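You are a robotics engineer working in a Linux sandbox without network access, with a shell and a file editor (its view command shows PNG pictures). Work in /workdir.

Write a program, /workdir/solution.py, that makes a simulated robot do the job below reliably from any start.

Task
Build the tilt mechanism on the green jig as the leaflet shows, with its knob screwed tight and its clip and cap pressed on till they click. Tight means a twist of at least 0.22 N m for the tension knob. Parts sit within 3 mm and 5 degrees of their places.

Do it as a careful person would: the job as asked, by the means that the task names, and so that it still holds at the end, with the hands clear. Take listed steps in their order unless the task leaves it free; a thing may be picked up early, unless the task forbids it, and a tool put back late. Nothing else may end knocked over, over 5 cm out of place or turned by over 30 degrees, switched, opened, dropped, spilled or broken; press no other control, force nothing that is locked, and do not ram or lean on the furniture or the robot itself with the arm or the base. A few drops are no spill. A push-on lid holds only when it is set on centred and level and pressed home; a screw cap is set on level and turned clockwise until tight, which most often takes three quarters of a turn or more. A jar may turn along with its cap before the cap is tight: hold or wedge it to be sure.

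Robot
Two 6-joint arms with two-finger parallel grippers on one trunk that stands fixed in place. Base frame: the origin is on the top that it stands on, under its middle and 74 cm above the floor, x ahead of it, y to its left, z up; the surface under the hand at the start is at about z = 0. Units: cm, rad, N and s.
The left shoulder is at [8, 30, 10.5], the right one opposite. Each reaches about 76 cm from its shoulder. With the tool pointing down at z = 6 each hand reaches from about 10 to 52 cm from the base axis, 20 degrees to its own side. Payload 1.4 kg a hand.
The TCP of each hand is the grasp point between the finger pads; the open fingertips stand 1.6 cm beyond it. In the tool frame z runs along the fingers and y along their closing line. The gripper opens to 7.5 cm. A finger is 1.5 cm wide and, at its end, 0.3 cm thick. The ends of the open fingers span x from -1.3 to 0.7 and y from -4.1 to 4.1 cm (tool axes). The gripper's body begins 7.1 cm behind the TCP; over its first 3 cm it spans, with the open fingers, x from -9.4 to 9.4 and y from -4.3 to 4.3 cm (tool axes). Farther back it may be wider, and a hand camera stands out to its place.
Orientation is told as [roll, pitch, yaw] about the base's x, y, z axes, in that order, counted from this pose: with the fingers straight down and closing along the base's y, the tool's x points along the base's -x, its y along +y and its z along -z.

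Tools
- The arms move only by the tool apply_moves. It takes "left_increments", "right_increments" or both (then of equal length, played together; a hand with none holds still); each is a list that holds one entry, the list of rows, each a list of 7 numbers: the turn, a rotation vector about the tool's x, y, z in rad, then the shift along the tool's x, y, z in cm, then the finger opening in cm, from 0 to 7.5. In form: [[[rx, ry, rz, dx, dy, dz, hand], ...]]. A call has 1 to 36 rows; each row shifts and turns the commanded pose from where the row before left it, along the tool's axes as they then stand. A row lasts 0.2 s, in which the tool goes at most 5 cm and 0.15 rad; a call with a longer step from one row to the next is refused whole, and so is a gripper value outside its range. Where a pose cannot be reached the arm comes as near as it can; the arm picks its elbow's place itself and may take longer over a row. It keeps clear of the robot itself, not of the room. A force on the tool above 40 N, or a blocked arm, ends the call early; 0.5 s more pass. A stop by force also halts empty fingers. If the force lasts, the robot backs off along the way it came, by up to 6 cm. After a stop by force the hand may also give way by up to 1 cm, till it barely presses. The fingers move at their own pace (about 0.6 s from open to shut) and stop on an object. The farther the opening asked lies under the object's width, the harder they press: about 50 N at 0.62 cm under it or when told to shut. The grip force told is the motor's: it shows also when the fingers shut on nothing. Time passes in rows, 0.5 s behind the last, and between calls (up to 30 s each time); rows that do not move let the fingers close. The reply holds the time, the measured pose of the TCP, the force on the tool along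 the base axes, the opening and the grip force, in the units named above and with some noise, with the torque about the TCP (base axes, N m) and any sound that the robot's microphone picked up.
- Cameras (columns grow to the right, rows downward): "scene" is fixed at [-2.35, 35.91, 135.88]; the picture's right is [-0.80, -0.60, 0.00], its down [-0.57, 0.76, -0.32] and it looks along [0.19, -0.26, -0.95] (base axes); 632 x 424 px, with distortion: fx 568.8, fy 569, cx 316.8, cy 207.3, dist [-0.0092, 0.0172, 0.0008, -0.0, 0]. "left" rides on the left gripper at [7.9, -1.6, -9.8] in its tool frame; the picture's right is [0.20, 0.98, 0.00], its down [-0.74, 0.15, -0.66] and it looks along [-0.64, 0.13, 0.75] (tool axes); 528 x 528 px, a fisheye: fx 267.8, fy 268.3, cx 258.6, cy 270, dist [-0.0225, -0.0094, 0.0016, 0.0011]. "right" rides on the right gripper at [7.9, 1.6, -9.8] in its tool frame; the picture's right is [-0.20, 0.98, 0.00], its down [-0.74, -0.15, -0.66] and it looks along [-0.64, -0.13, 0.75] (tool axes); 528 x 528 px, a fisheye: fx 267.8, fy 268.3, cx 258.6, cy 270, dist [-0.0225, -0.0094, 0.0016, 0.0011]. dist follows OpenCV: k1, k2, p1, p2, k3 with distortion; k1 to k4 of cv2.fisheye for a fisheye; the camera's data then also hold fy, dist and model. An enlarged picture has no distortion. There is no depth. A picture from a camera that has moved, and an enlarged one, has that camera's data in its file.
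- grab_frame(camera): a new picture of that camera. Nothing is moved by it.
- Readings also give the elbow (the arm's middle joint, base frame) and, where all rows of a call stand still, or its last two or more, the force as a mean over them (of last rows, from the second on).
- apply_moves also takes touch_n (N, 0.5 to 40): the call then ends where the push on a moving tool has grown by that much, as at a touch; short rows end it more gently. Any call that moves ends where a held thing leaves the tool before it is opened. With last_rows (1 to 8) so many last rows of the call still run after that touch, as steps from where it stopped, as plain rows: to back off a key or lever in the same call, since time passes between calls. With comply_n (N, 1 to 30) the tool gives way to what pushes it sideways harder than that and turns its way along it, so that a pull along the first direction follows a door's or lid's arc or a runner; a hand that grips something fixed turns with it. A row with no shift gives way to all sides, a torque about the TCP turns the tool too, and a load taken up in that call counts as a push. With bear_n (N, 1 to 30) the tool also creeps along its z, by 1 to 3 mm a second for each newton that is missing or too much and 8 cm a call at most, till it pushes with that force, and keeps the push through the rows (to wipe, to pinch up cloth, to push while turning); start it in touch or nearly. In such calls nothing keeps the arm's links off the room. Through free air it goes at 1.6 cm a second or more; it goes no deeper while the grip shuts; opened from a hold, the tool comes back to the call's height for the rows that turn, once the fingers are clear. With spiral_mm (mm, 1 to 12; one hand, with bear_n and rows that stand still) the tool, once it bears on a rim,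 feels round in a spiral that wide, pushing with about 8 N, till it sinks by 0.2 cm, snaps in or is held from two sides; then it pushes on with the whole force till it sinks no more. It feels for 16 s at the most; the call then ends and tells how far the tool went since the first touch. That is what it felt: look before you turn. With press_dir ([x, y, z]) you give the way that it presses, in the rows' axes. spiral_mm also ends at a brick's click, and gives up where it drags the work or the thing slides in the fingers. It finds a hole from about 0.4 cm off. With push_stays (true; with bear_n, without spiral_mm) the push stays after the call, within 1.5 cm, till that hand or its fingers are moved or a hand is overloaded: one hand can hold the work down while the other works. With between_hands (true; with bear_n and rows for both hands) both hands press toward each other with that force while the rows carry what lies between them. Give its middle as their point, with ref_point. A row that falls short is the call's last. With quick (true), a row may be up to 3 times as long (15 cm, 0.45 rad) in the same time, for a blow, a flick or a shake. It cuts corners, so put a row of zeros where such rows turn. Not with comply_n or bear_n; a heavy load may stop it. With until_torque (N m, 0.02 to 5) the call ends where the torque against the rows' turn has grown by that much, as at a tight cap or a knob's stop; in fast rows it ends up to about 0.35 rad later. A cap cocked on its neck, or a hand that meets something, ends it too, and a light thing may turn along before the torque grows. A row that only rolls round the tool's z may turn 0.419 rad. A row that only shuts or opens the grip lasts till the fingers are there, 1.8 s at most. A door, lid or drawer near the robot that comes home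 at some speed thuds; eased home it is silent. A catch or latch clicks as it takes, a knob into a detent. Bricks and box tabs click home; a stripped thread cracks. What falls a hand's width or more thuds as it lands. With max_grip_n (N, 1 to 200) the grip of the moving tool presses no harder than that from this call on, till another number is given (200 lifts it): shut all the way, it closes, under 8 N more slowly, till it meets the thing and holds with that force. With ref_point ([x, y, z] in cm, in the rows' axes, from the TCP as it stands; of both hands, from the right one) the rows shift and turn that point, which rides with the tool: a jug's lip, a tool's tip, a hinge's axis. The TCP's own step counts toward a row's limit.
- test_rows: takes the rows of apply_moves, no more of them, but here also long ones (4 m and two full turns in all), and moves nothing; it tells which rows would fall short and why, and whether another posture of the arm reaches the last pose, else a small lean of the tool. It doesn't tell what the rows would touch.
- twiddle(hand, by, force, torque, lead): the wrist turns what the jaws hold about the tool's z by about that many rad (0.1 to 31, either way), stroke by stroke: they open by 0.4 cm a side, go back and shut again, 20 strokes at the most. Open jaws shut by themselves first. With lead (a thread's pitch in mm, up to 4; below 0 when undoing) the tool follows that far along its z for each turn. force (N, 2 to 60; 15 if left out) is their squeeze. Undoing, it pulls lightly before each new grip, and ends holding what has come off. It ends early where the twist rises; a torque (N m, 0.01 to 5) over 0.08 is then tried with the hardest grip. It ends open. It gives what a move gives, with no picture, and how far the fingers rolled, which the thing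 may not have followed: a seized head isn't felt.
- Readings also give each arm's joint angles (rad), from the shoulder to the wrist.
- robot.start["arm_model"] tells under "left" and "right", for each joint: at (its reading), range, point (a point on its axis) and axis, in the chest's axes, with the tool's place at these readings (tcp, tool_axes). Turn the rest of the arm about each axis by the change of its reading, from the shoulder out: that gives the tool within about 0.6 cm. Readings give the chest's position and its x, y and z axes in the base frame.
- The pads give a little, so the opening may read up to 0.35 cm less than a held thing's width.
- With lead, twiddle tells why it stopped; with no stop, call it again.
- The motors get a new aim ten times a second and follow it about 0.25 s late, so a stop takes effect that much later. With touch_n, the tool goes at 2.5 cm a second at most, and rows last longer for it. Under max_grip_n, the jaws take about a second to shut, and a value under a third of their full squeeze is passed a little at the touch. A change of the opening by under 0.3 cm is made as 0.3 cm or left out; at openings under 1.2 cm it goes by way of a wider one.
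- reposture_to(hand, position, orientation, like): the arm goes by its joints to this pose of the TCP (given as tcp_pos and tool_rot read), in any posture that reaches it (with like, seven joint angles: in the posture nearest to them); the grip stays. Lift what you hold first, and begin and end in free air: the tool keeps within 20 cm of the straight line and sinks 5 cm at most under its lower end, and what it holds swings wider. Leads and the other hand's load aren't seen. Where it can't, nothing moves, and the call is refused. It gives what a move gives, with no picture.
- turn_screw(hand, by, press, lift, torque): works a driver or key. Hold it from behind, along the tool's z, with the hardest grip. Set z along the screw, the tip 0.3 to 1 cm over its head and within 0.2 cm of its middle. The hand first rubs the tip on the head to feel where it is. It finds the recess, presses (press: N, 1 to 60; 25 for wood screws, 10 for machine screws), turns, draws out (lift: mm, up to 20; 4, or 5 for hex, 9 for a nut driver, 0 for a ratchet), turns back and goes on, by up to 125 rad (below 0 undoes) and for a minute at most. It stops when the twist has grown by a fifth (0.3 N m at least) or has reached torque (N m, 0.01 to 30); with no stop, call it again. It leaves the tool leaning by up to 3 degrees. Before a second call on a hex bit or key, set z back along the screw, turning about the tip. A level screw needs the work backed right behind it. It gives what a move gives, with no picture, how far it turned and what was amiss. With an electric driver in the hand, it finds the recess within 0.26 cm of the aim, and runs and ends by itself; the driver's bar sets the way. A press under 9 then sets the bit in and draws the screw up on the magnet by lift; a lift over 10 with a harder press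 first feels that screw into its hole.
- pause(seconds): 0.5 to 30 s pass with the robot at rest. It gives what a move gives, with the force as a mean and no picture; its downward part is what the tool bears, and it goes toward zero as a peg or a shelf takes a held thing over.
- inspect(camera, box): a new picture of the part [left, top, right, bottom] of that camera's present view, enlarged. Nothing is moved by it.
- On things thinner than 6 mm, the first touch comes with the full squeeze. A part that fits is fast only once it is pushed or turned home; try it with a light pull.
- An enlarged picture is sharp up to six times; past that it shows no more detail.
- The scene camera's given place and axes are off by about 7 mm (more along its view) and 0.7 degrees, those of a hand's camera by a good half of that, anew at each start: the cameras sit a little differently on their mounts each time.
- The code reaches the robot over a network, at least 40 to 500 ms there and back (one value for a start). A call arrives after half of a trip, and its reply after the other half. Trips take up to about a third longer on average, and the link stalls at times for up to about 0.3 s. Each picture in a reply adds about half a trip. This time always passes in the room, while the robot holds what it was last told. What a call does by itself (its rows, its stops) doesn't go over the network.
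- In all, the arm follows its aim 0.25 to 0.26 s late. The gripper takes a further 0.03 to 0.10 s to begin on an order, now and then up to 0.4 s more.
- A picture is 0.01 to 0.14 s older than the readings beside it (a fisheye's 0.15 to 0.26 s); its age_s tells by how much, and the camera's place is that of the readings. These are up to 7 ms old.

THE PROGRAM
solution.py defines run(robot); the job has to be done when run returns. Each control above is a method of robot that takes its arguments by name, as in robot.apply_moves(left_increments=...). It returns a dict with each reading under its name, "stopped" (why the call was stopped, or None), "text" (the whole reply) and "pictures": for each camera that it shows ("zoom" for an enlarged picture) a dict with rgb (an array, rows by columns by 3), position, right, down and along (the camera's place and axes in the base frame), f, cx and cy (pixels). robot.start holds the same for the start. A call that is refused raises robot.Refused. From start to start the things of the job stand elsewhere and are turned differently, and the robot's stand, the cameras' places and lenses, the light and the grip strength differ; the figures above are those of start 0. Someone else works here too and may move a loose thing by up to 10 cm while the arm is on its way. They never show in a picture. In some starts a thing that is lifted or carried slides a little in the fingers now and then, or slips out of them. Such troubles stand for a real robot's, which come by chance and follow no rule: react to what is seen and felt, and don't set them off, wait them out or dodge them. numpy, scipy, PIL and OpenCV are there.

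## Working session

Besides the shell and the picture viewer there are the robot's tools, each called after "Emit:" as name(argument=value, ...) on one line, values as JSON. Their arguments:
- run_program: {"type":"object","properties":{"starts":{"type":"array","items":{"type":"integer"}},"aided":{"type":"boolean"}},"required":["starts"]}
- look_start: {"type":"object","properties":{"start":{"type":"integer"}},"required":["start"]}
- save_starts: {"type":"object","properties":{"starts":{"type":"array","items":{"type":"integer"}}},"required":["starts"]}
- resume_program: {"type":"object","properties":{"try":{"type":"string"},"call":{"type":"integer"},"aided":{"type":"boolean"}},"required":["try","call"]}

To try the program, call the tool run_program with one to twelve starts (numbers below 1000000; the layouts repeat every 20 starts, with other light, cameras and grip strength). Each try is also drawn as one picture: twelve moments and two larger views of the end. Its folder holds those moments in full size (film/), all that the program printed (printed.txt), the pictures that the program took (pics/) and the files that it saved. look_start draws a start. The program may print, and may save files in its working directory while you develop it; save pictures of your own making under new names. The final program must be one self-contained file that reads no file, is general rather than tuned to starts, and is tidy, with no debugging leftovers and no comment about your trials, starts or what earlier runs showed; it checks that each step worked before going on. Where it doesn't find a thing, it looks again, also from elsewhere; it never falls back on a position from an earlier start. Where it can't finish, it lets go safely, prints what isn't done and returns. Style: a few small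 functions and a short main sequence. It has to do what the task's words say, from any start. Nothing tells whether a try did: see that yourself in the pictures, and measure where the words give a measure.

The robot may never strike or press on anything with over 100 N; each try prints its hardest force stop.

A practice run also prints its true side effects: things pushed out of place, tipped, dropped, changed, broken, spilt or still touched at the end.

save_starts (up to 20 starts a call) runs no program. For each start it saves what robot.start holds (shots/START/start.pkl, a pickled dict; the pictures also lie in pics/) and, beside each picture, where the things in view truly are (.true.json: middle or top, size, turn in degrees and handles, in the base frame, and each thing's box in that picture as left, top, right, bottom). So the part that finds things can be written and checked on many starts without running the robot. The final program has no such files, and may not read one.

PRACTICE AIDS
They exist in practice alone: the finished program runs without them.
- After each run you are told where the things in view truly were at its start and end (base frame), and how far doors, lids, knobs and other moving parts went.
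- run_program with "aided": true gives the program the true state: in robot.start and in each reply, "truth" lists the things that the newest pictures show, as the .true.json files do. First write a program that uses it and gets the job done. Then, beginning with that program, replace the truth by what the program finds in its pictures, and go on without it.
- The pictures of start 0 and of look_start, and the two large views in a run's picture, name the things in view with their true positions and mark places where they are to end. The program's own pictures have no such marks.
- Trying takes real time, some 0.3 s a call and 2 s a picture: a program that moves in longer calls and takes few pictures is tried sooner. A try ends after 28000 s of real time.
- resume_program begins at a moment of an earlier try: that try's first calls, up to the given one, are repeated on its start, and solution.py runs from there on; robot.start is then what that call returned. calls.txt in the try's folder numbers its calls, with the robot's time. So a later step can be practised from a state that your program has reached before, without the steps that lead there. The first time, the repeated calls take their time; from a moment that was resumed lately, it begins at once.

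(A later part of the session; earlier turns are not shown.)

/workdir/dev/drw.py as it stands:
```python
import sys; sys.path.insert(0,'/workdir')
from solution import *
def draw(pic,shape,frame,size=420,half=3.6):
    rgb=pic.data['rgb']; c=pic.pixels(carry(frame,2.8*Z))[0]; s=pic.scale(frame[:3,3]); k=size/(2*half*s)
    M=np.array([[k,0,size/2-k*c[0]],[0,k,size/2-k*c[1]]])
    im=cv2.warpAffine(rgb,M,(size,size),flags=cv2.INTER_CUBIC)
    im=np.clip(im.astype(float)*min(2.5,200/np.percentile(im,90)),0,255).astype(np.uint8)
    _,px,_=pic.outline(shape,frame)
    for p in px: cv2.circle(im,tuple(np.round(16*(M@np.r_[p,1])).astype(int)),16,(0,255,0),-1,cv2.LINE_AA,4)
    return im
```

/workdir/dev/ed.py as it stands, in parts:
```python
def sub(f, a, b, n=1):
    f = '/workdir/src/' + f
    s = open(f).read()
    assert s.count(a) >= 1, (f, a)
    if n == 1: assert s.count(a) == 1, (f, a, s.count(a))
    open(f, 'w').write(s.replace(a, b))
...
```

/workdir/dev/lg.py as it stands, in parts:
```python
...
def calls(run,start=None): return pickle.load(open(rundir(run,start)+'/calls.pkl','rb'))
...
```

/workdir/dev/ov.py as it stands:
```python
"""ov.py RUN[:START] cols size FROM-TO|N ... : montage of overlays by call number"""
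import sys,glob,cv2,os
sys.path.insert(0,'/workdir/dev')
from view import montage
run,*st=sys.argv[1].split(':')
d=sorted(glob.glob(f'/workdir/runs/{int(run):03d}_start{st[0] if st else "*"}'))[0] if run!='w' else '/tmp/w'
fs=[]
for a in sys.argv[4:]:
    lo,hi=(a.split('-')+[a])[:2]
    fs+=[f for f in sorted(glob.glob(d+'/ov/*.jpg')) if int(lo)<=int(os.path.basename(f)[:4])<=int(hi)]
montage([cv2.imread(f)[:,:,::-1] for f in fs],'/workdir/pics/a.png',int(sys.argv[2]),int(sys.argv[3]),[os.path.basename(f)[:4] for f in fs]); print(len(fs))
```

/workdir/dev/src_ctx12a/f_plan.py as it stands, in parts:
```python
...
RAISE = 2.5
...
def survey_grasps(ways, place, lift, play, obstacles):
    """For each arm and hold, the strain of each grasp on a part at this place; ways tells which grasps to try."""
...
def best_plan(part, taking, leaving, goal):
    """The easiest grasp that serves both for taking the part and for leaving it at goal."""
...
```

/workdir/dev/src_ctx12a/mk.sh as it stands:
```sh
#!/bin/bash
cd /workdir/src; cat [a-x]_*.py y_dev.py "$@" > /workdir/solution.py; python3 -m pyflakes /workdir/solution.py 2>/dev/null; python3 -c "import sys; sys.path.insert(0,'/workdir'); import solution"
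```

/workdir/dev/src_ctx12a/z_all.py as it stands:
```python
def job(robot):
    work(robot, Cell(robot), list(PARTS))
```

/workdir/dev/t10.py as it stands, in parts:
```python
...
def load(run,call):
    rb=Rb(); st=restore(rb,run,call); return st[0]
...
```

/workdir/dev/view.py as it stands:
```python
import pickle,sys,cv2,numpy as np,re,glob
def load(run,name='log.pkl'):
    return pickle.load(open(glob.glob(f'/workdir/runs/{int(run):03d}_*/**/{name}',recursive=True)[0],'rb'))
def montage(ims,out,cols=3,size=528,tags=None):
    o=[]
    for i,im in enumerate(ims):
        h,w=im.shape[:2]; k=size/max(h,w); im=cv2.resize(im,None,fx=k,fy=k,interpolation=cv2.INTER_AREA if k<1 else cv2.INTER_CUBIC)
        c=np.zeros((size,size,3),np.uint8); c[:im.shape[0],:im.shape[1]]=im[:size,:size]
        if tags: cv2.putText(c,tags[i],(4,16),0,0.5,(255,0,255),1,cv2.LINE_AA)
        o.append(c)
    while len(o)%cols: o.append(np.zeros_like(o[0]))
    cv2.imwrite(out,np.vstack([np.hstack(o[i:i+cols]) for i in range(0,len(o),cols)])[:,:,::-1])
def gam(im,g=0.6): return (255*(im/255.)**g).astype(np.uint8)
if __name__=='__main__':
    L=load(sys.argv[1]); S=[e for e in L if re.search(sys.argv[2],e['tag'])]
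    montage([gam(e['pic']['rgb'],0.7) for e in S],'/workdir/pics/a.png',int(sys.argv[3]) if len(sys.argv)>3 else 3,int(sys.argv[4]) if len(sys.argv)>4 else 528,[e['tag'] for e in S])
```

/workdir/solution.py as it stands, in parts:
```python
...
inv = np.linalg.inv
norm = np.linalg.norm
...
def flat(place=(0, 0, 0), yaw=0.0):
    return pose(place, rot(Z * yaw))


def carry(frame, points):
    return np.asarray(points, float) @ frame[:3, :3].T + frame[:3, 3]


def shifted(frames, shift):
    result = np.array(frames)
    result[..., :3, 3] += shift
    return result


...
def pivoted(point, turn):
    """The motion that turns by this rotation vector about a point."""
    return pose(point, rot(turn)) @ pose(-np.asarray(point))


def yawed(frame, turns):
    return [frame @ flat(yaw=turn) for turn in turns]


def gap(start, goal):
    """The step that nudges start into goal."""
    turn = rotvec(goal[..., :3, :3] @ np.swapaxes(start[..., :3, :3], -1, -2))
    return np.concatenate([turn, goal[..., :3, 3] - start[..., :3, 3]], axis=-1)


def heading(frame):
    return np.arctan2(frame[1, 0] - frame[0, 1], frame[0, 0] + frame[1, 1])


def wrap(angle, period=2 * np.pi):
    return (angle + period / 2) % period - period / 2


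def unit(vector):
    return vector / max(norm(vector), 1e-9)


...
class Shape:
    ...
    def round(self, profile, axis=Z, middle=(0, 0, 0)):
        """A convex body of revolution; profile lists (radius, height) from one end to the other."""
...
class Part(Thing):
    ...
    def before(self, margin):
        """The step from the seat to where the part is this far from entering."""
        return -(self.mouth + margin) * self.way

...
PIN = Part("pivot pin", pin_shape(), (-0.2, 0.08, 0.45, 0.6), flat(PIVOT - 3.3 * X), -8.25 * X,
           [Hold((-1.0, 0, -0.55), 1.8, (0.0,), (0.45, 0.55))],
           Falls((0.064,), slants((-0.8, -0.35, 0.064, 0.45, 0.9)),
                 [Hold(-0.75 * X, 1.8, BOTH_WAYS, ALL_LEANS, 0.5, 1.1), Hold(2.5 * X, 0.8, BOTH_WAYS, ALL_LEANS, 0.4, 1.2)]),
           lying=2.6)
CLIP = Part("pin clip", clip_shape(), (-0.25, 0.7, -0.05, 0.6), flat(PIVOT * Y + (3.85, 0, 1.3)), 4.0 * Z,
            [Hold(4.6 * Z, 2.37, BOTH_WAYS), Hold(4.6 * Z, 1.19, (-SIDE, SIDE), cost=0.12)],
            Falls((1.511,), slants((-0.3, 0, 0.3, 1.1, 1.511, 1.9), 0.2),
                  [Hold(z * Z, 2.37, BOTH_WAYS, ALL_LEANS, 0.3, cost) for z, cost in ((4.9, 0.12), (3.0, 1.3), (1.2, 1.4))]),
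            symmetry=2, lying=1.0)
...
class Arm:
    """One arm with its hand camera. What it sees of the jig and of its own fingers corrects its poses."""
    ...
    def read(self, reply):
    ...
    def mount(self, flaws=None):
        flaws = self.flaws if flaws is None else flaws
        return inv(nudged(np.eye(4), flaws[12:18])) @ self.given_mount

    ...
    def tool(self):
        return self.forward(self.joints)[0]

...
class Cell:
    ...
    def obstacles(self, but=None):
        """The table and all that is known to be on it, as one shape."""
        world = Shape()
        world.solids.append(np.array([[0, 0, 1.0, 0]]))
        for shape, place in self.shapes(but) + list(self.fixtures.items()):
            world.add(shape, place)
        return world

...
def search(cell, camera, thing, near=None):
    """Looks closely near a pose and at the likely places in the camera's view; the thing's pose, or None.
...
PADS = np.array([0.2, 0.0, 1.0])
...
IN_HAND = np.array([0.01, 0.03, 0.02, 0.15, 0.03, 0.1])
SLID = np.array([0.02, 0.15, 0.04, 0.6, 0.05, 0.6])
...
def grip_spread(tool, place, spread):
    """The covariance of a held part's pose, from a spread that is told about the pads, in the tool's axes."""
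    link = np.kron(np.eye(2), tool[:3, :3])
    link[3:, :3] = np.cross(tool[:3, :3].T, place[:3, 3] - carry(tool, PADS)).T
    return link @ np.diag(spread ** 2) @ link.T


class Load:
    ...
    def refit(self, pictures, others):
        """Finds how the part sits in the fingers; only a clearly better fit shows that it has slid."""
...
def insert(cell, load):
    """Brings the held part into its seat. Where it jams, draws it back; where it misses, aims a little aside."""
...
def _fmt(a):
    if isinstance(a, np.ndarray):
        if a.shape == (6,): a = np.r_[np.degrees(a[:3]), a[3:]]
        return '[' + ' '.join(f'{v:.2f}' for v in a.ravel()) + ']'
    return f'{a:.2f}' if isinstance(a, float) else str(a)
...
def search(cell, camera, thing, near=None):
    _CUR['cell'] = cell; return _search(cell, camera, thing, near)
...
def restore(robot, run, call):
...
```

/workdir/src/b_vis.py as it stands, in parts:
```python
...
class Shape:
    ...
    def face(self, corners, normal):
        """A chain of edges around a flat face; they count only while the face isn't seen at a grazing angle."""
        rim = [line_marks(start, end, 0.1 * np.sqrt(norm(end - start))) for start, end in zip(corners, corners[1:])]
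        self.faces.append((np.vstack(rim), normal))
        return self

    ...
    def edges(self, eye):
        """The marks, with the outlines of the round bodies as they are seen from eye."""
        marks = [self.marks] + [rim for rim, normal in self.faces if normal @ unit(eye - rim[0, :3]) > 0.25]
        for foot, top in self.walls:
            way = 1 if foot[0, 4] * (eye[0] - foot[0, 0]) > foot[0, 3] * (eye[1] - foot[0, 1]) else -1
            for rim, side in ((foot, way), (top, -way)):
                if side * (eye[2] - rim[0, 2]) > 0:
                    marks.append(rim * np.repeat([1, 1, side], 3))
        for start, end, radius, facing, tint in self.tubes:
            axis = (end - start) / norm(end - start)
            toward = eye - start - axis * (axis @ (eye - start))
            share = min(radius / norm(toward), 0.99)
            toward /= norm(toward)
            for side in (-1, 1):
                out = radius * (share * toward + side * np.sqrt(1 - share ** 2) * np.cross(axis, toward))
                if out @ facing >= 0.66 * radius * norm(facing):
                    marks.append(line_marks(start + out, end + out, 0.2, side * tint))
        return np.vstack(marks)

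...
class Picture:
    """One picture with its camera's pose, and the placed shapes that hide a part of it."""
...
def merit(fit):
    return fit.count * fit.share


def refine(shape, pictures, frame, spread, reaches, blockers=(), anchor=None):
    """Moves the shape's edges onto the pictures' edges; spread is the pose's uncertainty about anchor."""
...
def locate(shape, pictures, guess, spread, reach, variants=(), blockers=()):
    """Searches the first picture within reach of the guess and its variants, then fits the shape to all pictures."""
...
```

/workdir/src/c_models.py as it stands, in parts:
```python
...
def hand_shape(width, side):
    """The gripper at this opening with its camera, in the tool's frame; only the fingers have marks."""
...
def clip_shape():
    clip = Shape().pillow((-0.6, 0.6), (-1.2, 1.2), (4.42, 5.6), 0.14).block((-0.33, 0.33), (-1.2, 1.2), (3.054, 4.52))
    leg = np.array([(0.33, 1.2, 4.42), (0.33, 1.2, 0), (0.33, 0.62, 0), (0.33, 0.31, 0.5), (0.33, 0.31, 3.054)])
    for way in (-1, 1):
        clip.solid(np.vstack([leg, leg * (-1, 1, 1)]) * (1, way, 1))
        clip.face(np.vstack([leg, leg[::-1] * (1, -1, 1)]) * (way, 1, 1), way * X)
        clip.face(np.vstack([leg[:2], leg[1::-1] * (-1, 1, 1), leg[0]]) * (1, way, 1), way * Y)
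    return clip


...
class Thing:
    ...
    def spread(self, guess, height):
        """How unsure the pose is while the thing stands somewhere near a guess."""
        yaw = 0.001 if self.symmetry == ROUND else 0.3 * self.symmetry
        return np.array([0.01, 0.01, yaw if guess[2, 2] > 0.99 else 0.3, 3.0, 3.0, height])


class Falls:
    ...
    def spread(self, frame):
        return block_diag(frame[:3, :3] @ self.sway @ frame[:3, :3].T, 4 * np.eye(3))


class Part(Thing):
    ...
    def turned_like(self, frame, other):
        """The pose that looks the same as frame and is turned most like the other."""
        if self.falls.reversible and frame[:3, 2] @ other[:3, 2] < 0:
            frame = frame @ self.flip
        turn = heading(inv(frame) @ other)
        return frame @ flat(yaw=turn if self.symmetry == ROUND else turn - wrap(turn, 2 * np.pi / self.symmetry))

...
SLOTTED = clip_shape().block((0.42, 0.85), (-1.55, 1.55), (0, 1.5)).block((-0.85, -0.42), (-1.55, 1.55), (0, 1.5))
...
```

```bash
cd /workdir; grep -h "plan pin clip" runs/03[0-7]_start*/notes.txt | awk '{print $5,$6,$7}' | sort -k3,3 -k1,1n | awk '{printf "%s/%s/%s ",$1,substr($2,1,1),$3}'; echo; grep -l "plan pin clip.* 1.19 " runs/03[0-7]_start*/notes.txt; cat > dev/cw.py <<'EOF'
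import sys,glob,pickle,re,os; sys.path.insert(0,'/workdir')
import solution; from solution import *
solution.note=lambda *a: None
class Rb: pass
for run in sys.argv[1:]:
    d=glob.glob(f'/workdir/runs/{run}')[0]; notes=open(d+'/notes.txt').read(); c=re.search(r'(\d+) CHECKPOINT pin clip\n',notes)
    del solution._LOG[:]
    cell,=restore(Rb(),os.path.basename(d),int(c[1]))
    for a in cell.arms: a.can_take=lambda *x: True
    H=CLIP.holds; place=cell.places[PIN] if 0 else cell.places[CLIP]; ob=cell.obstacles(CLIP)
    for h in H:
        for arm in cell.arms:
            ways={(arm,h):h.allowed}
            t=survey_grasps(ways,place,RAISE*Z,2.0,ob); s=survey_grasps(ways,CLIP.seat,CLIP.before(1.3),0.8,ob)
            p=best_plan(CLIP,t,s,CLIP.seat)
            print(run,h.width,arm.name,round(p.cost,2),'take',t[arm,h].min().round(2),'seat',s[arm,h].min().round(2), p.grasp is not None and np.arccos(-p.grasp[2,2]).round(2))
EOF
python3 dev/cw.py 037_start251 037_start252 034_start191 034_start192; sed -n '130,226p' src/f_plan.py
```

```text
2.43/l/1.19 2.49/l/1.19 2.54/l/1.19 2.59/l/1.19 2.61/l/1.19 2.61/l/1.19 2.61/l/1.19 2.62/l/1.19 16.46/l/1.19 16.53/l/1.19 0.90/l/2.37 0.90/l/2.37 0.95/l/2.37 0.95/l/2.37 0.98/l/2.37 1.04/l/2.37 1.05/l/2.37 1.05/r/2.37 1.05/r/2.37 1.05/r/2.37 1.06/r/2.37 1.06/r/2.37 1.06/r/2.37 1.06/r/2.37 1.07/r/2.37 1.07/r/2.37 1.07/r/2.37 1.07/r/2.37 1.07/r/2.37 1.07/r/2.37 1.07/r/2.37 1.07/r/2.37 1.08/r/2.37 1.08/r/2.37 1.09/l/2.37 1.09/r/2.37 1.09/r/2.37 1.09/r/2.37 1.10/l/2.37 1.12/l/2.37 1.13/l/2.37 1.13/l/2.37 1.15/l/2.37 1.17/r/2.37 1.18/l/2.37 1.26/r/2.37 1.27/r/2.37 1.34/l/2.37 1.37/l/2.37 1.44/l/2.37 1.53/l/2.37 1.57/l/2.37 1.57/l/2.37 1.58/l/2.37 1.59/l/2.37 1.59/l/2.37 1.61/l/2.37 1.63/l/2.37 1.63/l/2.37 1.84/l/2.37 2.34/r/2.37 2.38/l/2.37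 2.63/r/2.37 2.64/r/2.37 2.65/r/2.37 2.65/r/2.37 2.67/r/2.37 2.67/r/2.37 2.68/r/2.37 2.68/r/2.37 2.69/l/2.37 2.69/r/2.37 2.69/r/2.37 2.95/r/2.37 2.98/r/2.37 3.09/r/2.37 4.60/r/2.37 11.63/l/2.37 11.77/l/2.37 11.78/l/2.37 11.79/l/2.37 12.20/l/2.37 13.74/r/2.37 13.79/l/2.37 13.85/l/2.37 13.87/l/2.37 13.88/l/2.37 13.92/l/2.37 13.96/l/2.37 14.09/l/2.37 14.29/l/2.37 14.32/l/2.37 14.51/r/2.37 14.78/l/2.37 15.03/l/2.37 15.09/l/2.37 15.10/l/2.37 15.14/l/2.37 15.44/l/2.37 15.57/l/2.37 15.80/l/2.37 15.87/l/2.37 15.90/l/2.37 15.96/l/2.37 16.13/l/2.37 16.60/l/2.37 16.95/l/2.37 24.15/l/2.37 29.18/l/2.37 29.18/l/2.37 32.48/l/2.37 
runs/030_start172/notes.txt
runs/031_start171/notes.txt
runs/034_start191/notes.txt
runs/034_start192/notes.txt
runs/037_start251/notes.txt
runs/037_start252/notes.txt
037_start251 2.37 left inf take inf seat 0.79 False
037_start251 2.37 right 3.29 take 0.03 seat 1.7 0.65
037_start251 1.19 left 2.13 take 0.24 seat 1.78 0.45
037_start251 1.19 right inf take 0.51 seat inf False
037_start252 2.37 left 2.98 take 1.86 seat 0.78 0.35
037_start252 2.37 right inf take 0.08 seat inf False
037_start252 1.19 left 2.23 take 0.19 seat 1.79 0.45
037_start252 1.19 right inf take 0.17 seat inf False
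034_start191 2.37 left inf take inf seat 0.79 False
034_start191 2.37 right 4.28 take 0.03 seat 1.7 0.65
034_start191 1.19 left 2.07 take 0.24 seat 1.78 0.45
034_start191 1.19 right inf take 0.48 seat inf False
034_start192 2.37 left 2.99 take 1.87 seat 0.78 0.35
034_start192 2.37 right inf take 0.08 seat inf False
034_start192 1.19 left 2.25 take 0.19 seat 1.8 0.45
034_start192 1.19 right inf take 0.18 seat inf False
    best.cost, best.seats = best.cost + 7 * part.disorder(start) * (not part.has_entered(start)), True
    least = min(costs.min() for costs in taking.values())
    usable = {(arm, hold): hold.allowed & (costs < HOPELESS).any(axis=0) for (arm, hold), costs in taking.items()}
    for angle in release_angles(part, start) if best.cost > 4.0 else ():
        for spot in free_spots(part, angle, obstacles):
            rest = part.laid(spot)
            detour = 1.5 + 7 * part.disorder(rest)
            if best.cost < max(4.5, least + detour + 2.5 + part.disorder(start)) or least > HOPELESS:
                break
            plan = best_plan(part, taking, survey_grasps(usable, spot, RAISE * Z, 1.0, obstacles), spot)
            if plan.cost + detour < best.cost:
                onward = survey_grasps(ways, rest, RAISE * Z, 2.0, obstacles)
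                plan.cost += detour + min(best_plan(part, onward, seating, part.seat).cost, righting(part, rest, onward))
                best = min(best, plan, key=lambda one: one.cost)
    return best


def righting(part, rest, taking):
    """The strain of taking a part that lies on its side so that it can be stood up."""
    if part.lying or not part.disorder(rest):
        return np.inf
    return 5 + min(costs[:, np.abs(hold.leans) < 1.1].min() for (_, hold), costs in taking.items())


def easiest_plan(arms, part, start, obstacles, due):
    """Tries the usual holds, then the spare ones too, then a narrower opening, as long as the plan is cramped.

    At the end of the reach the hand may come in aslant, so that the lever rolls into its grip.
    """
    tilts = [np.eye(4), part.flip] if part.falls.reversible and start[2, 2] < 0.5 else [np.eye(4)]
    if part is LEVER:
        tilts += [shifted(pivoted(part.holds[0].point, roll * X), 1.3 * abs(roll) * Z) for roll in (0.15, -0.15, 0.3, -0.3)]
    disorder, every, best = part.disorder(start), part.holds + part.falls.holds, Plan()
    for holds, play in [(part.holds, 2.0)] * (disorder == 0) + [(every, 1.4 if disorder == 2 else 2.0), (every, 1.0)]:
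        for tilt in tilts:
            plan = plan_from(arms, part, holds, play, start @ tilt, obstacles, due)
            plan.cost, plan.play, plan.tilt = plan.cost + 2 * (play < 1.4), play, tilt
            best = min(best, plan, key=lambda one: one.cost)
            if best.cost < (HOPELESS if part is LEVER else CRAMPED):
                break
        if best.cost < CRAMPED:
            break
    return best


def plan_carry(arms, part, start, obstacles, due):
    """The easiest plan that the robot agrees to, or None."""
    for _ in range(8):
        plan = easiest_plan(arms, part, start, obstacles, due)
        if plan.cost > HOPELESS:
            break
        ends = ((plan.tool_on(start), lift_off(part, start, obstacles)),
                (plan.goal @ plan.grasp, part.before(1.3) if plan.seats else RAISE * Z))
        ways = ([withdrawn(plan.arm, tool), backed(tool, 2.0), tool, shifted(tool, lift)] for tool, lift in ends)
        if all(plan.arm.can_take(tools) for tools in ways):
            return plan
    return None


def raised(joints, detour):
    """This posture with shoulder, elbow and wrist turned by a detour's angles; only a folded elbow is opened."""
    return joints + (0, *(detour if joints[2] > 1.5 else (min(detour[0], 0), 0, 0)), 0, 0)


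def leeway(arm, postures, load, obstacles):
    """How much room the way through these postures has to spare at its narrowest; its ends may be narrow."""
    movers = hand_shapes(arm, arm.width) + load
    joints = np.vstack([np.linspace(a, b, 2 + int(np.abs(b - a).max() / 0.06)) for a, b in zip(postures, postures[1:])])
    tools = arm.forward(joints)[0]
    height = np.min([(tools @ place @ np.c_[shape.skin, np.ones(len(shape.skin))].T)[:, 2].min(axis=1)
                     for shape, place in movers], axis=0)
    room = np.min([clearance(tools, movers, obstacles), height - 2.0, arm.elbow_room(joints, load) + 0.6], axis=0)
    away = [norm(gap(ending, tools) * [8, 8, 8, 1, 1, 1], axis=1) for ending in tools[[0, -1]]]
    return (room - np.minimum(2.0, np.minimum(room[0] + 0.25 * away[0], room[-1] + 0.25 * away[1]) - 0.3)).min()


def route(arm, goal, load, obstacles):
    """Postures that lead to the goal past all obstacles: the least detour that does, or else the best one, varied."""
    end, slack = arm.solve(goal)
    if slack < 0:
        arm.taboos.append(goal)
        raise Trouble(f"the {arm.name} arm can't reach its goal")
    pairs = sorted(itertools.product(range(len(DETOURS)), repeat=2), key=sum)
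    detours = [[raised(arm.joints, DETOURS[first]), raised(end, DETOURS[second])] for first, second in pairs]
    changes = np.random.default_rng(0).normal(0, 0.1, (200, 2, 6))
    best, most = None, -np.inf
    for vias in itertools.chain(detours, (best + change for change in changes)):
        vias = np.clip(vias, *(arm.chain.limits + (0.05, -0.05)).T)
        spare = leeway(arm, [arm.joints, *vias, end], load, obstacles)
        if spare > most:
            best, most = vias, spare
        if most > 0:
            break
    note("route", arm.name, float(most)) if most < 0 else None
    return [*best, end]
```

```bash
cd /workdir; grep -A3 " grip 1\.[01]" runs/037_start252/notes.txt | cut -c1-170; python3 dev/ov.py 037:251 3 420 389-407
```

```text
 414 grip 1.11 53.30 [-1.00 1.60 0.80] [2.25 0.01 5.73]
 417    refit 0.50 35.30 [0.09 0.09 -0.26 0.08 -0.02 0.00] slid 0.50 34.70 [0.09 -5.66 0.06 -0.38 0.00 0.07] 
 417 CHECKPOINT pin clip held
 418 PECK pin clip [0.00 0.00 0.00]
4
```

View /workdir/pics/a.png

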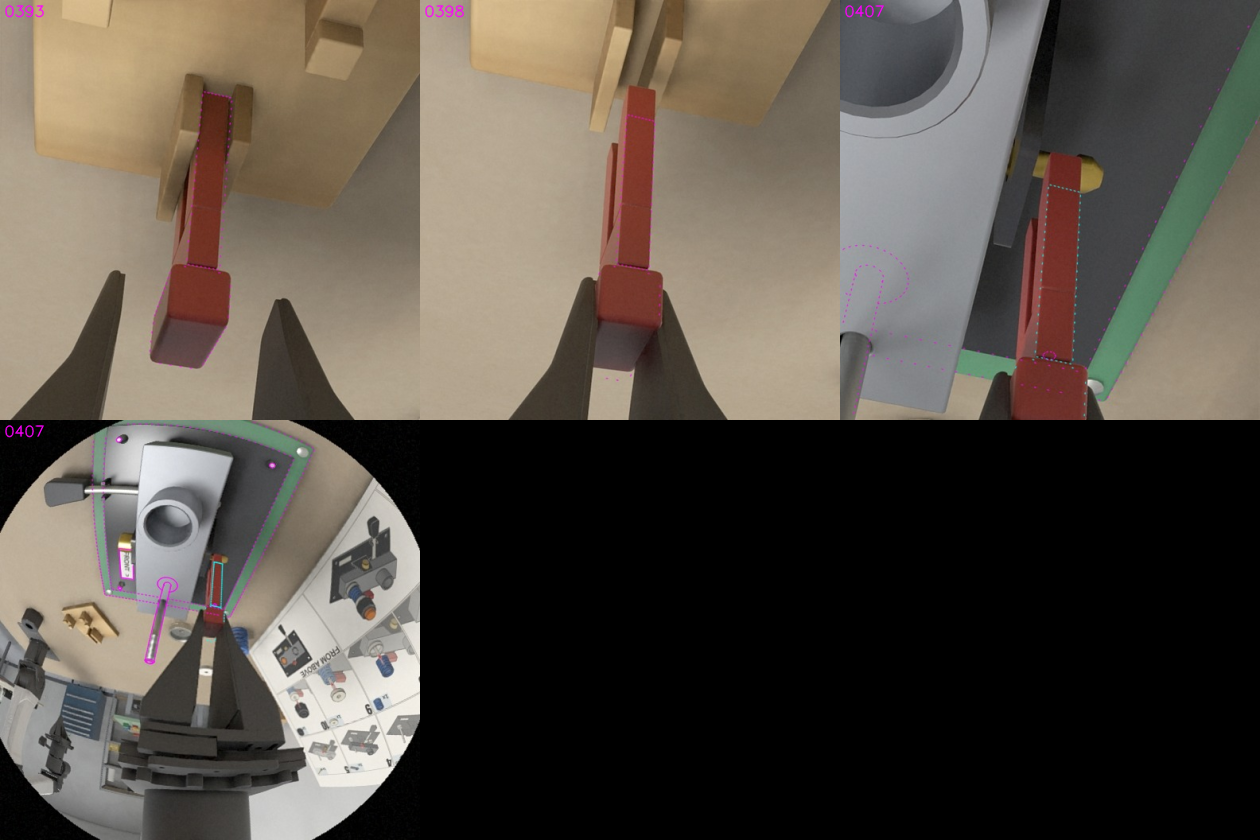

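```bash
cd /workdir/src; PYTHONPATH=/workdir/dev python3 - <<'EOF'
from ed import *
sub('b_vis.py','''        """A chain of edges around a flat face; they count only while the face isn't seen at a grazing angle."""''',
'''        """A chain of edges around a flat face whose normal is as long as it is wide; they count while it looks wide."""''')
sub('b_vis.py','if normal @ unit(eye - rim[0, :3]) > 0.25]','if normal @ unit(eye - rim[0, :3]) > 0.165]')
sub('c_models.py','* (way, 1, 1), way * X)','* (way, 1, 1), 2.4 * way * X)')
sub('c_models.py','* (1, way, 1), way * Y)','* (1, way, 1), 0.66 * way * Y)')
EOF
./mk.sh z_all.py; cd ../dev; cat > cl10.py <<'EOF'
import sys,pickle,copy; sys.path.insert(0,'/workdir')
import solution; from solution import *
from multiprocessing import Pool
solution.note=lambda *a: None
D=pickle.load(open('/workdir/dev/clips.pkl','rb'))
def pics_of(d,it):
    return [Picture(dict(p,rgb=cv2.imdecode(p['rgb'],1)),it['cam'],[(hand_shape(round(it['width'],1),d['side']),it['tool'])]) for p in it['pics']]
def variant(shape,wx):
    s=copy.copy(shape); s.faces=[(r,n if abs(n[1])>0 else n/2.4*wx) for r,n in shape.faces]; return s
def chain(args):
    k,wx,off,sh=args
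    d=D[k]; shape=variant(SLOTTED,wx); free=variant(CLIP.shape,wx)
    items=[x for x in d['items'] if not x['held']][-3:]
    it=items[0]
    true=flat((it['true'][0],it['true'][1],1.0),np.radians(it['yaw']+90))
    guess=shifted(true@flat(yaw=np.radians(off)),sh)
    res=[]
    def row(f,P,it): return [np.degrees(wrap(heading(P)-np.radians(it['yaw']+90),np.pi)),f.share,norm((carry(P,2.8*Z)-it['true'])[:2])]
    for n,it in enumerate(items):
        pics=pics_of(d,it)
        if n==0: fit=locate(shape,pics,guess,CLIP.spread(guess,Arm.height_error),2.5,yawed(guess,np.arange(1,12)*np.pi/12),[])
        else: fit=locate(shape,pics,guess,CLIP.spread(guess,Arm.height_error),0.6,blockers=[])
        guess=CLIP.turned_like(fit.pose,guess)
        res+=row(fit,guess,it)
    o=d['origin']; g=CLIP.turned_like(guess,o)
    if d['width']<2: g=g@flat(yaw=heading(inv(g)@o))
    taken=d['taken']@inv(o)@g; taken=shifted(taken,-Y*carry(taken,4.6*Z)[1]); held=taken; sl=0
    for it in [x for x in d['items'] if x['held']][:2]:
        pics=pics_of(d,it); T=it['tool']@taken
        f=refine(free,pics,it['tool']@held,grip_spread(it['tool'],T,IN_HAND),(0.15,0.1,0.06,0.05),(),T)
        slid=locate(free,pics,it['tool']@held,grip_spread(it['tool'],it['tool']@held,SLID),0.9,[it['tool']@pivoted(PADS,a*w)@held for a in (.05,.12,.2) for w in (Y,-Y)],())
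        if merit(slid)>1.2*merit(f)+8: f=slid; taken=inv(it['tool'])@f.pose; sl+=1
        held=inv(it['tool'])@f.pose
        res+=row(f,f.pose,it)
    return ([d["side"],d["width"]]+res+res[-3:]*2)[:17]+[sl]
if __name__=='__main__':
    for wx in map(float,sys.argv[1:]):
        with Pool(2) as p: r=np.array(p.map(chain,[(k,wx,off,sh) for k in range(len(D)) if D[k]['width']<2 for off,sh in ((4,[.3,-.3,0]),(-2,[-.3,.3,0]),(1,[-.2,-.4,0]))]))
        print(wx)
        for side,w in ((1,1.19),):
            m=r[(r[:,0]==side)&(r[:,1]==w)]
            print(' ',side,w,' | '.join(f'{m[:,2+3*n].mean():4.1f}±{m[:,2+3*n].std():.1f} <{np.abs(m[:,2+3*n]).max():.1f} sh {m[:,3+3*n].mean():.2f}>{m[:,3+3*n].min():.2f} p{m[:,4+3*n].max():.2f}' for n in range(5)),m[:,-1])
EOF
python3 cl10.py 0.66 1.2 2.4 4
```

```text
0.66
  1 1.19  1.3±0.1 <1.5 sh 0.78>0.75 p0.56 | -0.2±0.4 <0.9 sh 0.79>0.74 p0.49 | -0.4±0.2 <0.7 sh 0.80>0.77 p0.47 | -0.1±0.3 <0.4 sh 0.66>0.55 p0.37 | -0.1±0.2 <0.5 sh 0.65>0.55 p0.24 [0. 0. 0. 0. 0. 0. 0. 0. 0. 0. 1. 0.]
1.2
  1 1.19  1.3±0.1 <1.5 sh 0.78>0.75 p0.56 | -0.2±0.3 <0.9 sh 0.79>0.74 p0.49 | -0.3±0.2 <0.7 sh 0.80>0.77 p0.47 | -0.1±0.3 <0.6 sh 0.66>0.47 p0.37 | -0.1±0.3 <0.5 sh 0.67>0.60 p0.24 [1. 1. 1. 0. 0. 0. 0. 0. 0. 0. 1. 0.]
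2.4
  1 1.19  1.2±0.5 <1.5 sh 0.74>0.59 p0.57 | -0.1±0.2 <0.2 sh 0.74>0.70 p0.49 | -0.1±0.1 <0.2 sh 0.78>0.74 p0.47 | -0.0±0.2 <0.4 sh 0.80>0.74 p0.37 | -0.0±0.1 <0.2 sh 0.74>0.65 p0.21 [0. 0. 0. 0. 0. 0. 1. 1. 1. 1. 1. 1.]
4.0
  1 1.19  1.1±0.5 <1.5 sh 0.73>0.61 p0.57 |  0.6±0.9 <2.4 sh 0.72>0.62 p0.57 |  0.7±1.2 <3.1 sh 0.71>0.60 p0.50 |  0.0±0.3 <0.4 sh 0.81>0.74 p0.41 | -0.1±0.2 <0.3 sh 0.74>0.65 p0.21 [0. 0. 0. 0. 0. 0. 1. 1. 1. 1. 1. 2.]
```

```bash
cd /workdir/dev; cat > c251.py <<'EOF'
import sys,pickle,re; sys.path.insert(0,'/workdir'); sys.path.insert(0,'/workdir/dev')
import solution; from solution import *
from drw import draw
solution.note=lambda *a: print(*[solution._fmt(x) for x in a])
class Rb: pass
ims=[]
for run,b in (('037_start251',398),('037_start252',417)):
    del solution._LOG[:]
    cell,=restore(Rb(),run,b); start,L=pickle.load(open(f'/workdir/runs/{run}/calls.pkl','rb'))
    load=cell.load; arm=load.arm; load.held=load.taken=inv(load.grasp); n=0
    for i in range(b-2,b+12):
        nm,k,r=L[i]
        if 'left_tcp_pos' in r: arm.read(r)
        if nm=='inspect':
            ps=[r['pictures']['zoom']]+([L[i-1][2]['pictures']['left']] if L[i-1][0]=='grab_frame' else [])
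            pics=[Picture(dict(z,rgb=cv2.imdecode(z['rgb'],1)),arm.tool@arm.mount(),[(hand_shape(round(arm.width,1),1),arm.tool)]) for z in ps]
            load.refit(pics,[]); print('   total',solution._fmt(gap(inv(load.grasp),load.held)))
            if n<2: ims.append(draw(pics[0],CLIP.shape,load.pose,320))
            n+=1
cv2.imwrite('/workdir/pics/a.png',np.hstack(ims)[...,::-1])
EOF
python3 c251.py
```

```text
   refit 0.31 56.46 [-0.13 0.16 0.12 -0.01 0.02 -0.02] slid 0.46 82.72 [-0.77 -3.76 0.40 -0.21 0.12 -0.14] TAKEN
   total [-0.77 -3.76 0.40 -0.21 0.12 -0.14]
   refit 0.56 195.99 [0.11 -0.28 0.06 -0.01 0.01 -0.01] slid 0.71 243.27 [0.59 1.35 -0.99 0.27 -0.04 -0.20] TAKEN
   total [-0.21 -2.40 -0.60 0.07 0.08 -0.34]
   refit 0.74 253.67 [0.16 -0.18 -0.23 0.01 0.00 -0.02] slid 0.73 250.67 [0.14 -0.72 -0.44 0.03 -0.01 -0.13] 
   total [-0.05 -2.58 -0.84 0.07 0.09 -0.36]
   refit 0.26 47.24 [-0.27 0.19 -0.05 0.08 0.02 0.01] slid 0.69 120.92 [-0.32 -8.56 -0.09 -0.01 0.07 -0.08] TAKEN
   total [-0.32 -8.56 -0.09 -0.01 0.07 -0.08]
   refit 0.70 239.95 [-0.08 0.49 0.18 0.04 0.02 -0.03] slid 0.69 238.14 [-0.06 0.72 0.18 0.04 0.02 -0.02] 
   total [-0.39 -8.07 0.09 0.02 0.08 -0.11]
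   refit 0.68 232.39 [-0.22 0.56 0.26 0.02 0.04 -0.04] slid 0.69 235.11 [0.01 2.05 0.05 0.09 0.02 -0.20] 
   total [-0.52 -8.00 0.18 0.01 0.11 -0.13]
```

View /workdir/pics/a.png

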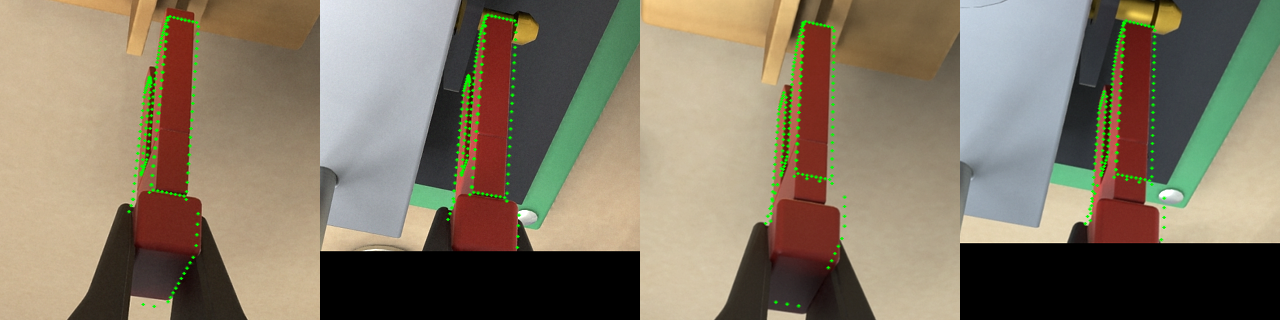

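```bash
cd /workdir; sed -n '/plan pin clip/,/FED pin clip/p' runs/037_start252/notes.txt | cut -c1-170 | grep -v "jig " | head -40
```

```text
 399 plan pin clip 2.59 left 1.19 2.00 -1.28 0.45 [3.85 -0.47 1.30] [0.00 0.00 0.00] goal tilt 0.00 True
 403 examine pin clip left 0.76 69.94 [-16.73 -21.10 1.19] 16.68 
 403 hover [0.17 0.07 0.17 0.13 -0.52 0.19]
 407 sight pin clip 0.81 74.47 [-0.10 0.01 -0.12 -0.10 0.04 0.04] 1.23
 412 sight pin clip 0.84 77.64 [-0.06 -0.07 -0.11 -0.07 0.01 0.07] 1.30
 414 grip 1.11 53.30 [-1.00 1.60 0.80] [2.25 0.01 5.73]
 417    refit 0.50 35.30 [0.09 0.09 -0.26 0.08 -0.02 0.00] slid 0.50 34.70 [0.09 -5.66 0.06 -0.38 0.00 0.07] 
 417 CHECKPOINT pin clip held
 418 PECK pin clip [0.00 0.00 0.00]
 422    refit 0.63 85.13 [0.05 0.49 -0.03 0.11 -0.00 -0.00] slid 0.72 100.13 [-0.20 -6.92 1.62 -0.56 0.09 0.33] 
 422 align miss [-1.02 -0.14 0.15 0.08 -0.22 -0.16] 
 429    refit 0.61 82.95 [-0.00 0.29 0.17 0.09 0.01 -0.00] slid 0.68 92.20 [-0.14 -6.40 1.73 -0.51 0.10 0.29] 
 429 align miss [-0.05 -0.29 0.10 0.04 0.04 0.12] 
 429    push 4.58 lag 0.00 off [0.05 0.29 -0.10 -0.10 0.02 4.58] [3.40 -1.50 -0.50] 1.11
 430    push 4.40 lag 0.02 off [0.05 0.29 -0.22 -0.13 0.02 4.40] [7.80 -2.80 1.80] 1.11
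 431    push 4.17 lag -0.01 off [0.05 0.29 -0.10 -0.09 0.05 4.17] [5.10 -1.90 1.70] 1.11
 432    push 3.96 lag -0.01 off [-0.09 -0.33 -0.08 -0.07 0.05 3.96] [6.50 -1.10 0.80] 1.11
 433    push 3.61 lag 0.13 off [-0.20 -0.38 -0.17 -0.03 -0.03 3.61] [4.40 -1.50 1.30] 1.11
 434    push 3.29 lag 0.23 off [-0.20 -0.48 -0.12 0.10 -0.03 3.30] [1.80 -0.80 0.70] 1.11
 435    push 2.78 lag 0.05 off [-0.20 -0.33 -0.02 -0.02 0.08 2.78] [6.90 -2.70 2.30] 1.11
 436    push 2.37 lag 0.13 off [-0.20 -0.43 -0.14 0.01 -0.05 2.37] [3.80 -1.30 1.20] 1.11
 437    push 2.07 lag 0.25 off [-0.19 -0.59 -0.18 0.09 -0.07 2.08] [2.50 -0.10 1.80] 1.11
 438    push 1.70 lag 0.18 off [-0.20 -0.43 -0.03 0.03 0.03 1.70] [3.80 -1.60 1.60] 1.11
 439    push 1.33 lag 0.17 off [-0.31 -0.54 -0.03 0.12 0.04 1.33] [2.10 -1.10 1.70] 1.11
 439    press 0.00 1.83 lag 0.10 off [0.00 0.00 0.00 0.00 0.00 0.00] [2.10 -1.10 1.70] 1.11
 440    press 0.25 1.83 lag 0.15 off [0.00 -0.05 0.03 -0.01 -0.04 -0.25] [1.20 -1.20 1.20] 1.11
 441    press 0.57 1.83 lag 0.14 off [0.00 -0.05 -0.03 0.03 -0.11 -0.57] [-4.00 1.30 0.10] 1.11
 442    press 0.85 1.83 lag 0.16 off [0.00 -0.05 -0.03 0.04 -0.11 -0.85] [-0.10 -0.10 2.30] 1.11
 443    press 1.00 1.83 lag 0.31 off [0.01 -0.15 0.02 0.03 -0.09 -1.00] [0.10 0.50 0.70] 1.11
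 444    press 1.30 1.83 lag 0.32 off [-0.13 0.30 -0.04 -0.12 -0.15 -1.30] [2.30 -0.40 6.90] 1.11
 445    press 1.35 1.83 lag 0.57 off [-0.30 0.29 0.07 -0.11 -0.16 -1.35] [2.40 -0.40 10.00] 1.11
 446    >> apply_moves heard: snap
 446    press 1.51 1.83 lag 0.72 off [-0.41 0.08 0.06 -0.15 -0.16 -1.51] [3.10 0.10 13.40] 1.11
 450    refit 0.56 61.00 [0.10 -0.03 -0.21 0.06 -0.02 0.02] slid 0.69 76.01 [0.29 -0.30 -0.41 0.12 -0.04 -0.04] TAKEN
 450 FED pin clip 0.06 True [-1.43 -0.21 0.51 -0.01 -0.03 0.06] 
```

```bash
cd /workdir/dev; cat > c251.py <<'EOF'
import sys,pickle,re,copy; sys.path.insert(0,'/workdir'); sys.path.insert(0,'/workdir/dev')
import solution; from solution import *
class Rb: pass
def variant(shape,wx):
    s=copy.copy(shape); s.faces=[(r,n if abs(n[1])>0 else n/2.4*wx) for r,n in shape.faces]; return s
C=[]
for run in ('037_start251','037_start252','030_start172','031_start171','034_start191','034_start192'):
    b=int(re.search(r'(\d+) CHECKPOINT pin clip held',open(f'/workdir/runs/{run}/notes.txt').read())[1])
    del solution._LOG[:]
    cell,=restore(Rb(),run,b); start,L=pickle.load(open(f'/workdir/runs/{run}/calls.pkl','rb'))
    load=cell.load; arm=load.arm; seq=[]
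    for i in range(b-2,b+12):
        nm,k,r=L[i]
        if r.get('stopped')=='practice': break
        if 'left_tcp_pos' in r: arm.read(r)
        if nm=='inspect':
            ps=[r['pictures']['zoom']]+([L[i-1][2]['pictures']['left']] if L[i-1][0]=='grab_frame' else [])
            seq.append((arm.tool,[Picture(dict(z,rgb=cv2.imdecode(z['rgb'],1)),arm.tool@arm.mount(),[(hand_shape(round(arm.width,1),1),arm.tool)]) for z in ps]))
    h=inv(load.grasp); C.append((run,shifted(h,-Y*carry(h,4.6*Z)[1]),seq))
for wx in (0.66,2.4):
  for dys in ((0,),(0,-0.1,0.1)):
    shape=variant(CLIP.shape,wx); print('wx',wx,dys)
    for run,h0,seq in C:
        held=taken=h0; s=''
        for tool,pics in seq:
            T=tool@taken
            f=max((refine(shape,pics,tool@shifted(held,dy*Y),grip_spread(tool,T,IN_HAND),(0.15,0.1,0.06,0.05),(),T) for dy in dys),key=merit)
            slid=locate(shape,pics,tool@held,grip_spread(tool,tool@held,SLID),0.9,[tool@pivoted(PADS,a*w)@held for a in (.05,.12,.2) for w in (Y,-Y)],())
            s+=f' {f.share:.2f}/{slid.share:.2f}'
            if merit(slid)>1.2*merit(f)+8: f=slid; taken=inv(tool)@f.pose; s+='T'
            held=inv(tool)@f.pose
        print('  ',run[-3:],solution._fmt(gap(h0,held)),s)
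EOF
python3 c251.py
```

```text
wx 0.66 (0,)
   251 [-0.37 -8.80 1.62 -0.91 0.10 0.36]  0.49/0.66T 0.82/0.85 0.83/0.83
   252 [-0.00 0.29 0.17 0.09 0.01 -0.00]  0.50/0.50 0.63/0.72 0.61/0.68
   172 [-0.01 0.66 0.37 0.08 0.03 -0.06]  0.55/0.59 0.61/0.68 0.65/0.70
   171 [0.36 0.89 -0.80 0.22 -0.05 -0.07]  0.43/0.62T 0.62/0.62 0.68/0.65
   191 [-0.24 0.01 -0.03 0.06 0.01 -0.11]  0.71/0.82T
   192 [-0.54 -10.85 2.95 -0.99 0.17 0.31]  0.27/0.71T 0.43/0.77T 0.71/0.75
wx 0.66 (0, -0.1, 0.1)
   251 [0.37 0.22 -0.89 -0.01 -0.07 -0.01]  0.52/0.66 0.71/0.74 0.75/0.75
   252 [-0.03 0.31 0.15 0.08 0.01 0.00]  0.51/0.50 0.67/0.72 0.62/0.67
   172 [-0.32 -5.48 2.62 -0.58 0.16 0.40]  0.56/0.59 0.63/0.67 0.66/0.80T
   171 [0.08 0.83 0.28 0.21 0.02 -0.08]  0.47/0.62T 0.63/0.62 0.61/0.70
   191 [-0.07 0.36 0.15 0.04 0.01 -0.04]  0.77/0.82
   192 [-0.55 -10.87 2.96 -0.99 0.17 0.31]  0.34/0.71T 0.63/0.77T 0.71/0.75
wx 2.4 (0,)
   251 [0.32 -1.34 -1.04 0.07 -0.05 -0.30]  0.70/0.79T 0.76/0.78 0.75/0.74
   252 [0.65 -1.27 -0.32 0.15 -0.03 -0.32]  0.58/0.72T 0.75/0.76 0.75/0.75
   172 [0.01 -0.02 0.39 0.11 0.07 -0.19]  0.22/0.84T 0.70/0.70 0.70/0.71
   171 [0.06 1.00 0.16 0.21 0.03 -0.05]  0.73/0.79 0.73/0.73 0.70/0.70
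   191 [-0.28 -0.03 0.24 0.06 0.08 -0.11]  0.59/0.85T
   192 [0.13 -1.24 0.47 -0.06 0.08 0.03]  0.39/0.85T 0.50/0.76T 0.71/0.72
wx 2.4 (0, -0.1, 0.1)
   251 [0.32 -1.34 -1.04 0.07 -0.05 -0.30]  0.70/0.79T 0.76/0.78 0.75/0.74
   252 [0.65 -1.28 -0.32 0.15 -0.03 -0.32]  0.58/0.72T 0.75/0.76 0.75/0.75
   172 [0.01 -0.02 0.39 0.11 0.07 -0.19]  0.72/0.84T 0.70/0.70 0.70/0.71
   171 [0.04 0.16 0.20 0.18 0.03 -0.01]  0.82/0.79 0.74/0.73 0.68/0.70
   191 [-0.28 0.18 0.34 0.04 0.08 -0.07]  0.85/0.85
   192 [0.33 -0.30 0.37 0.02 0.05 -0.17]  0.52/0.85T 0.73/0.76 0.70/0.73
```

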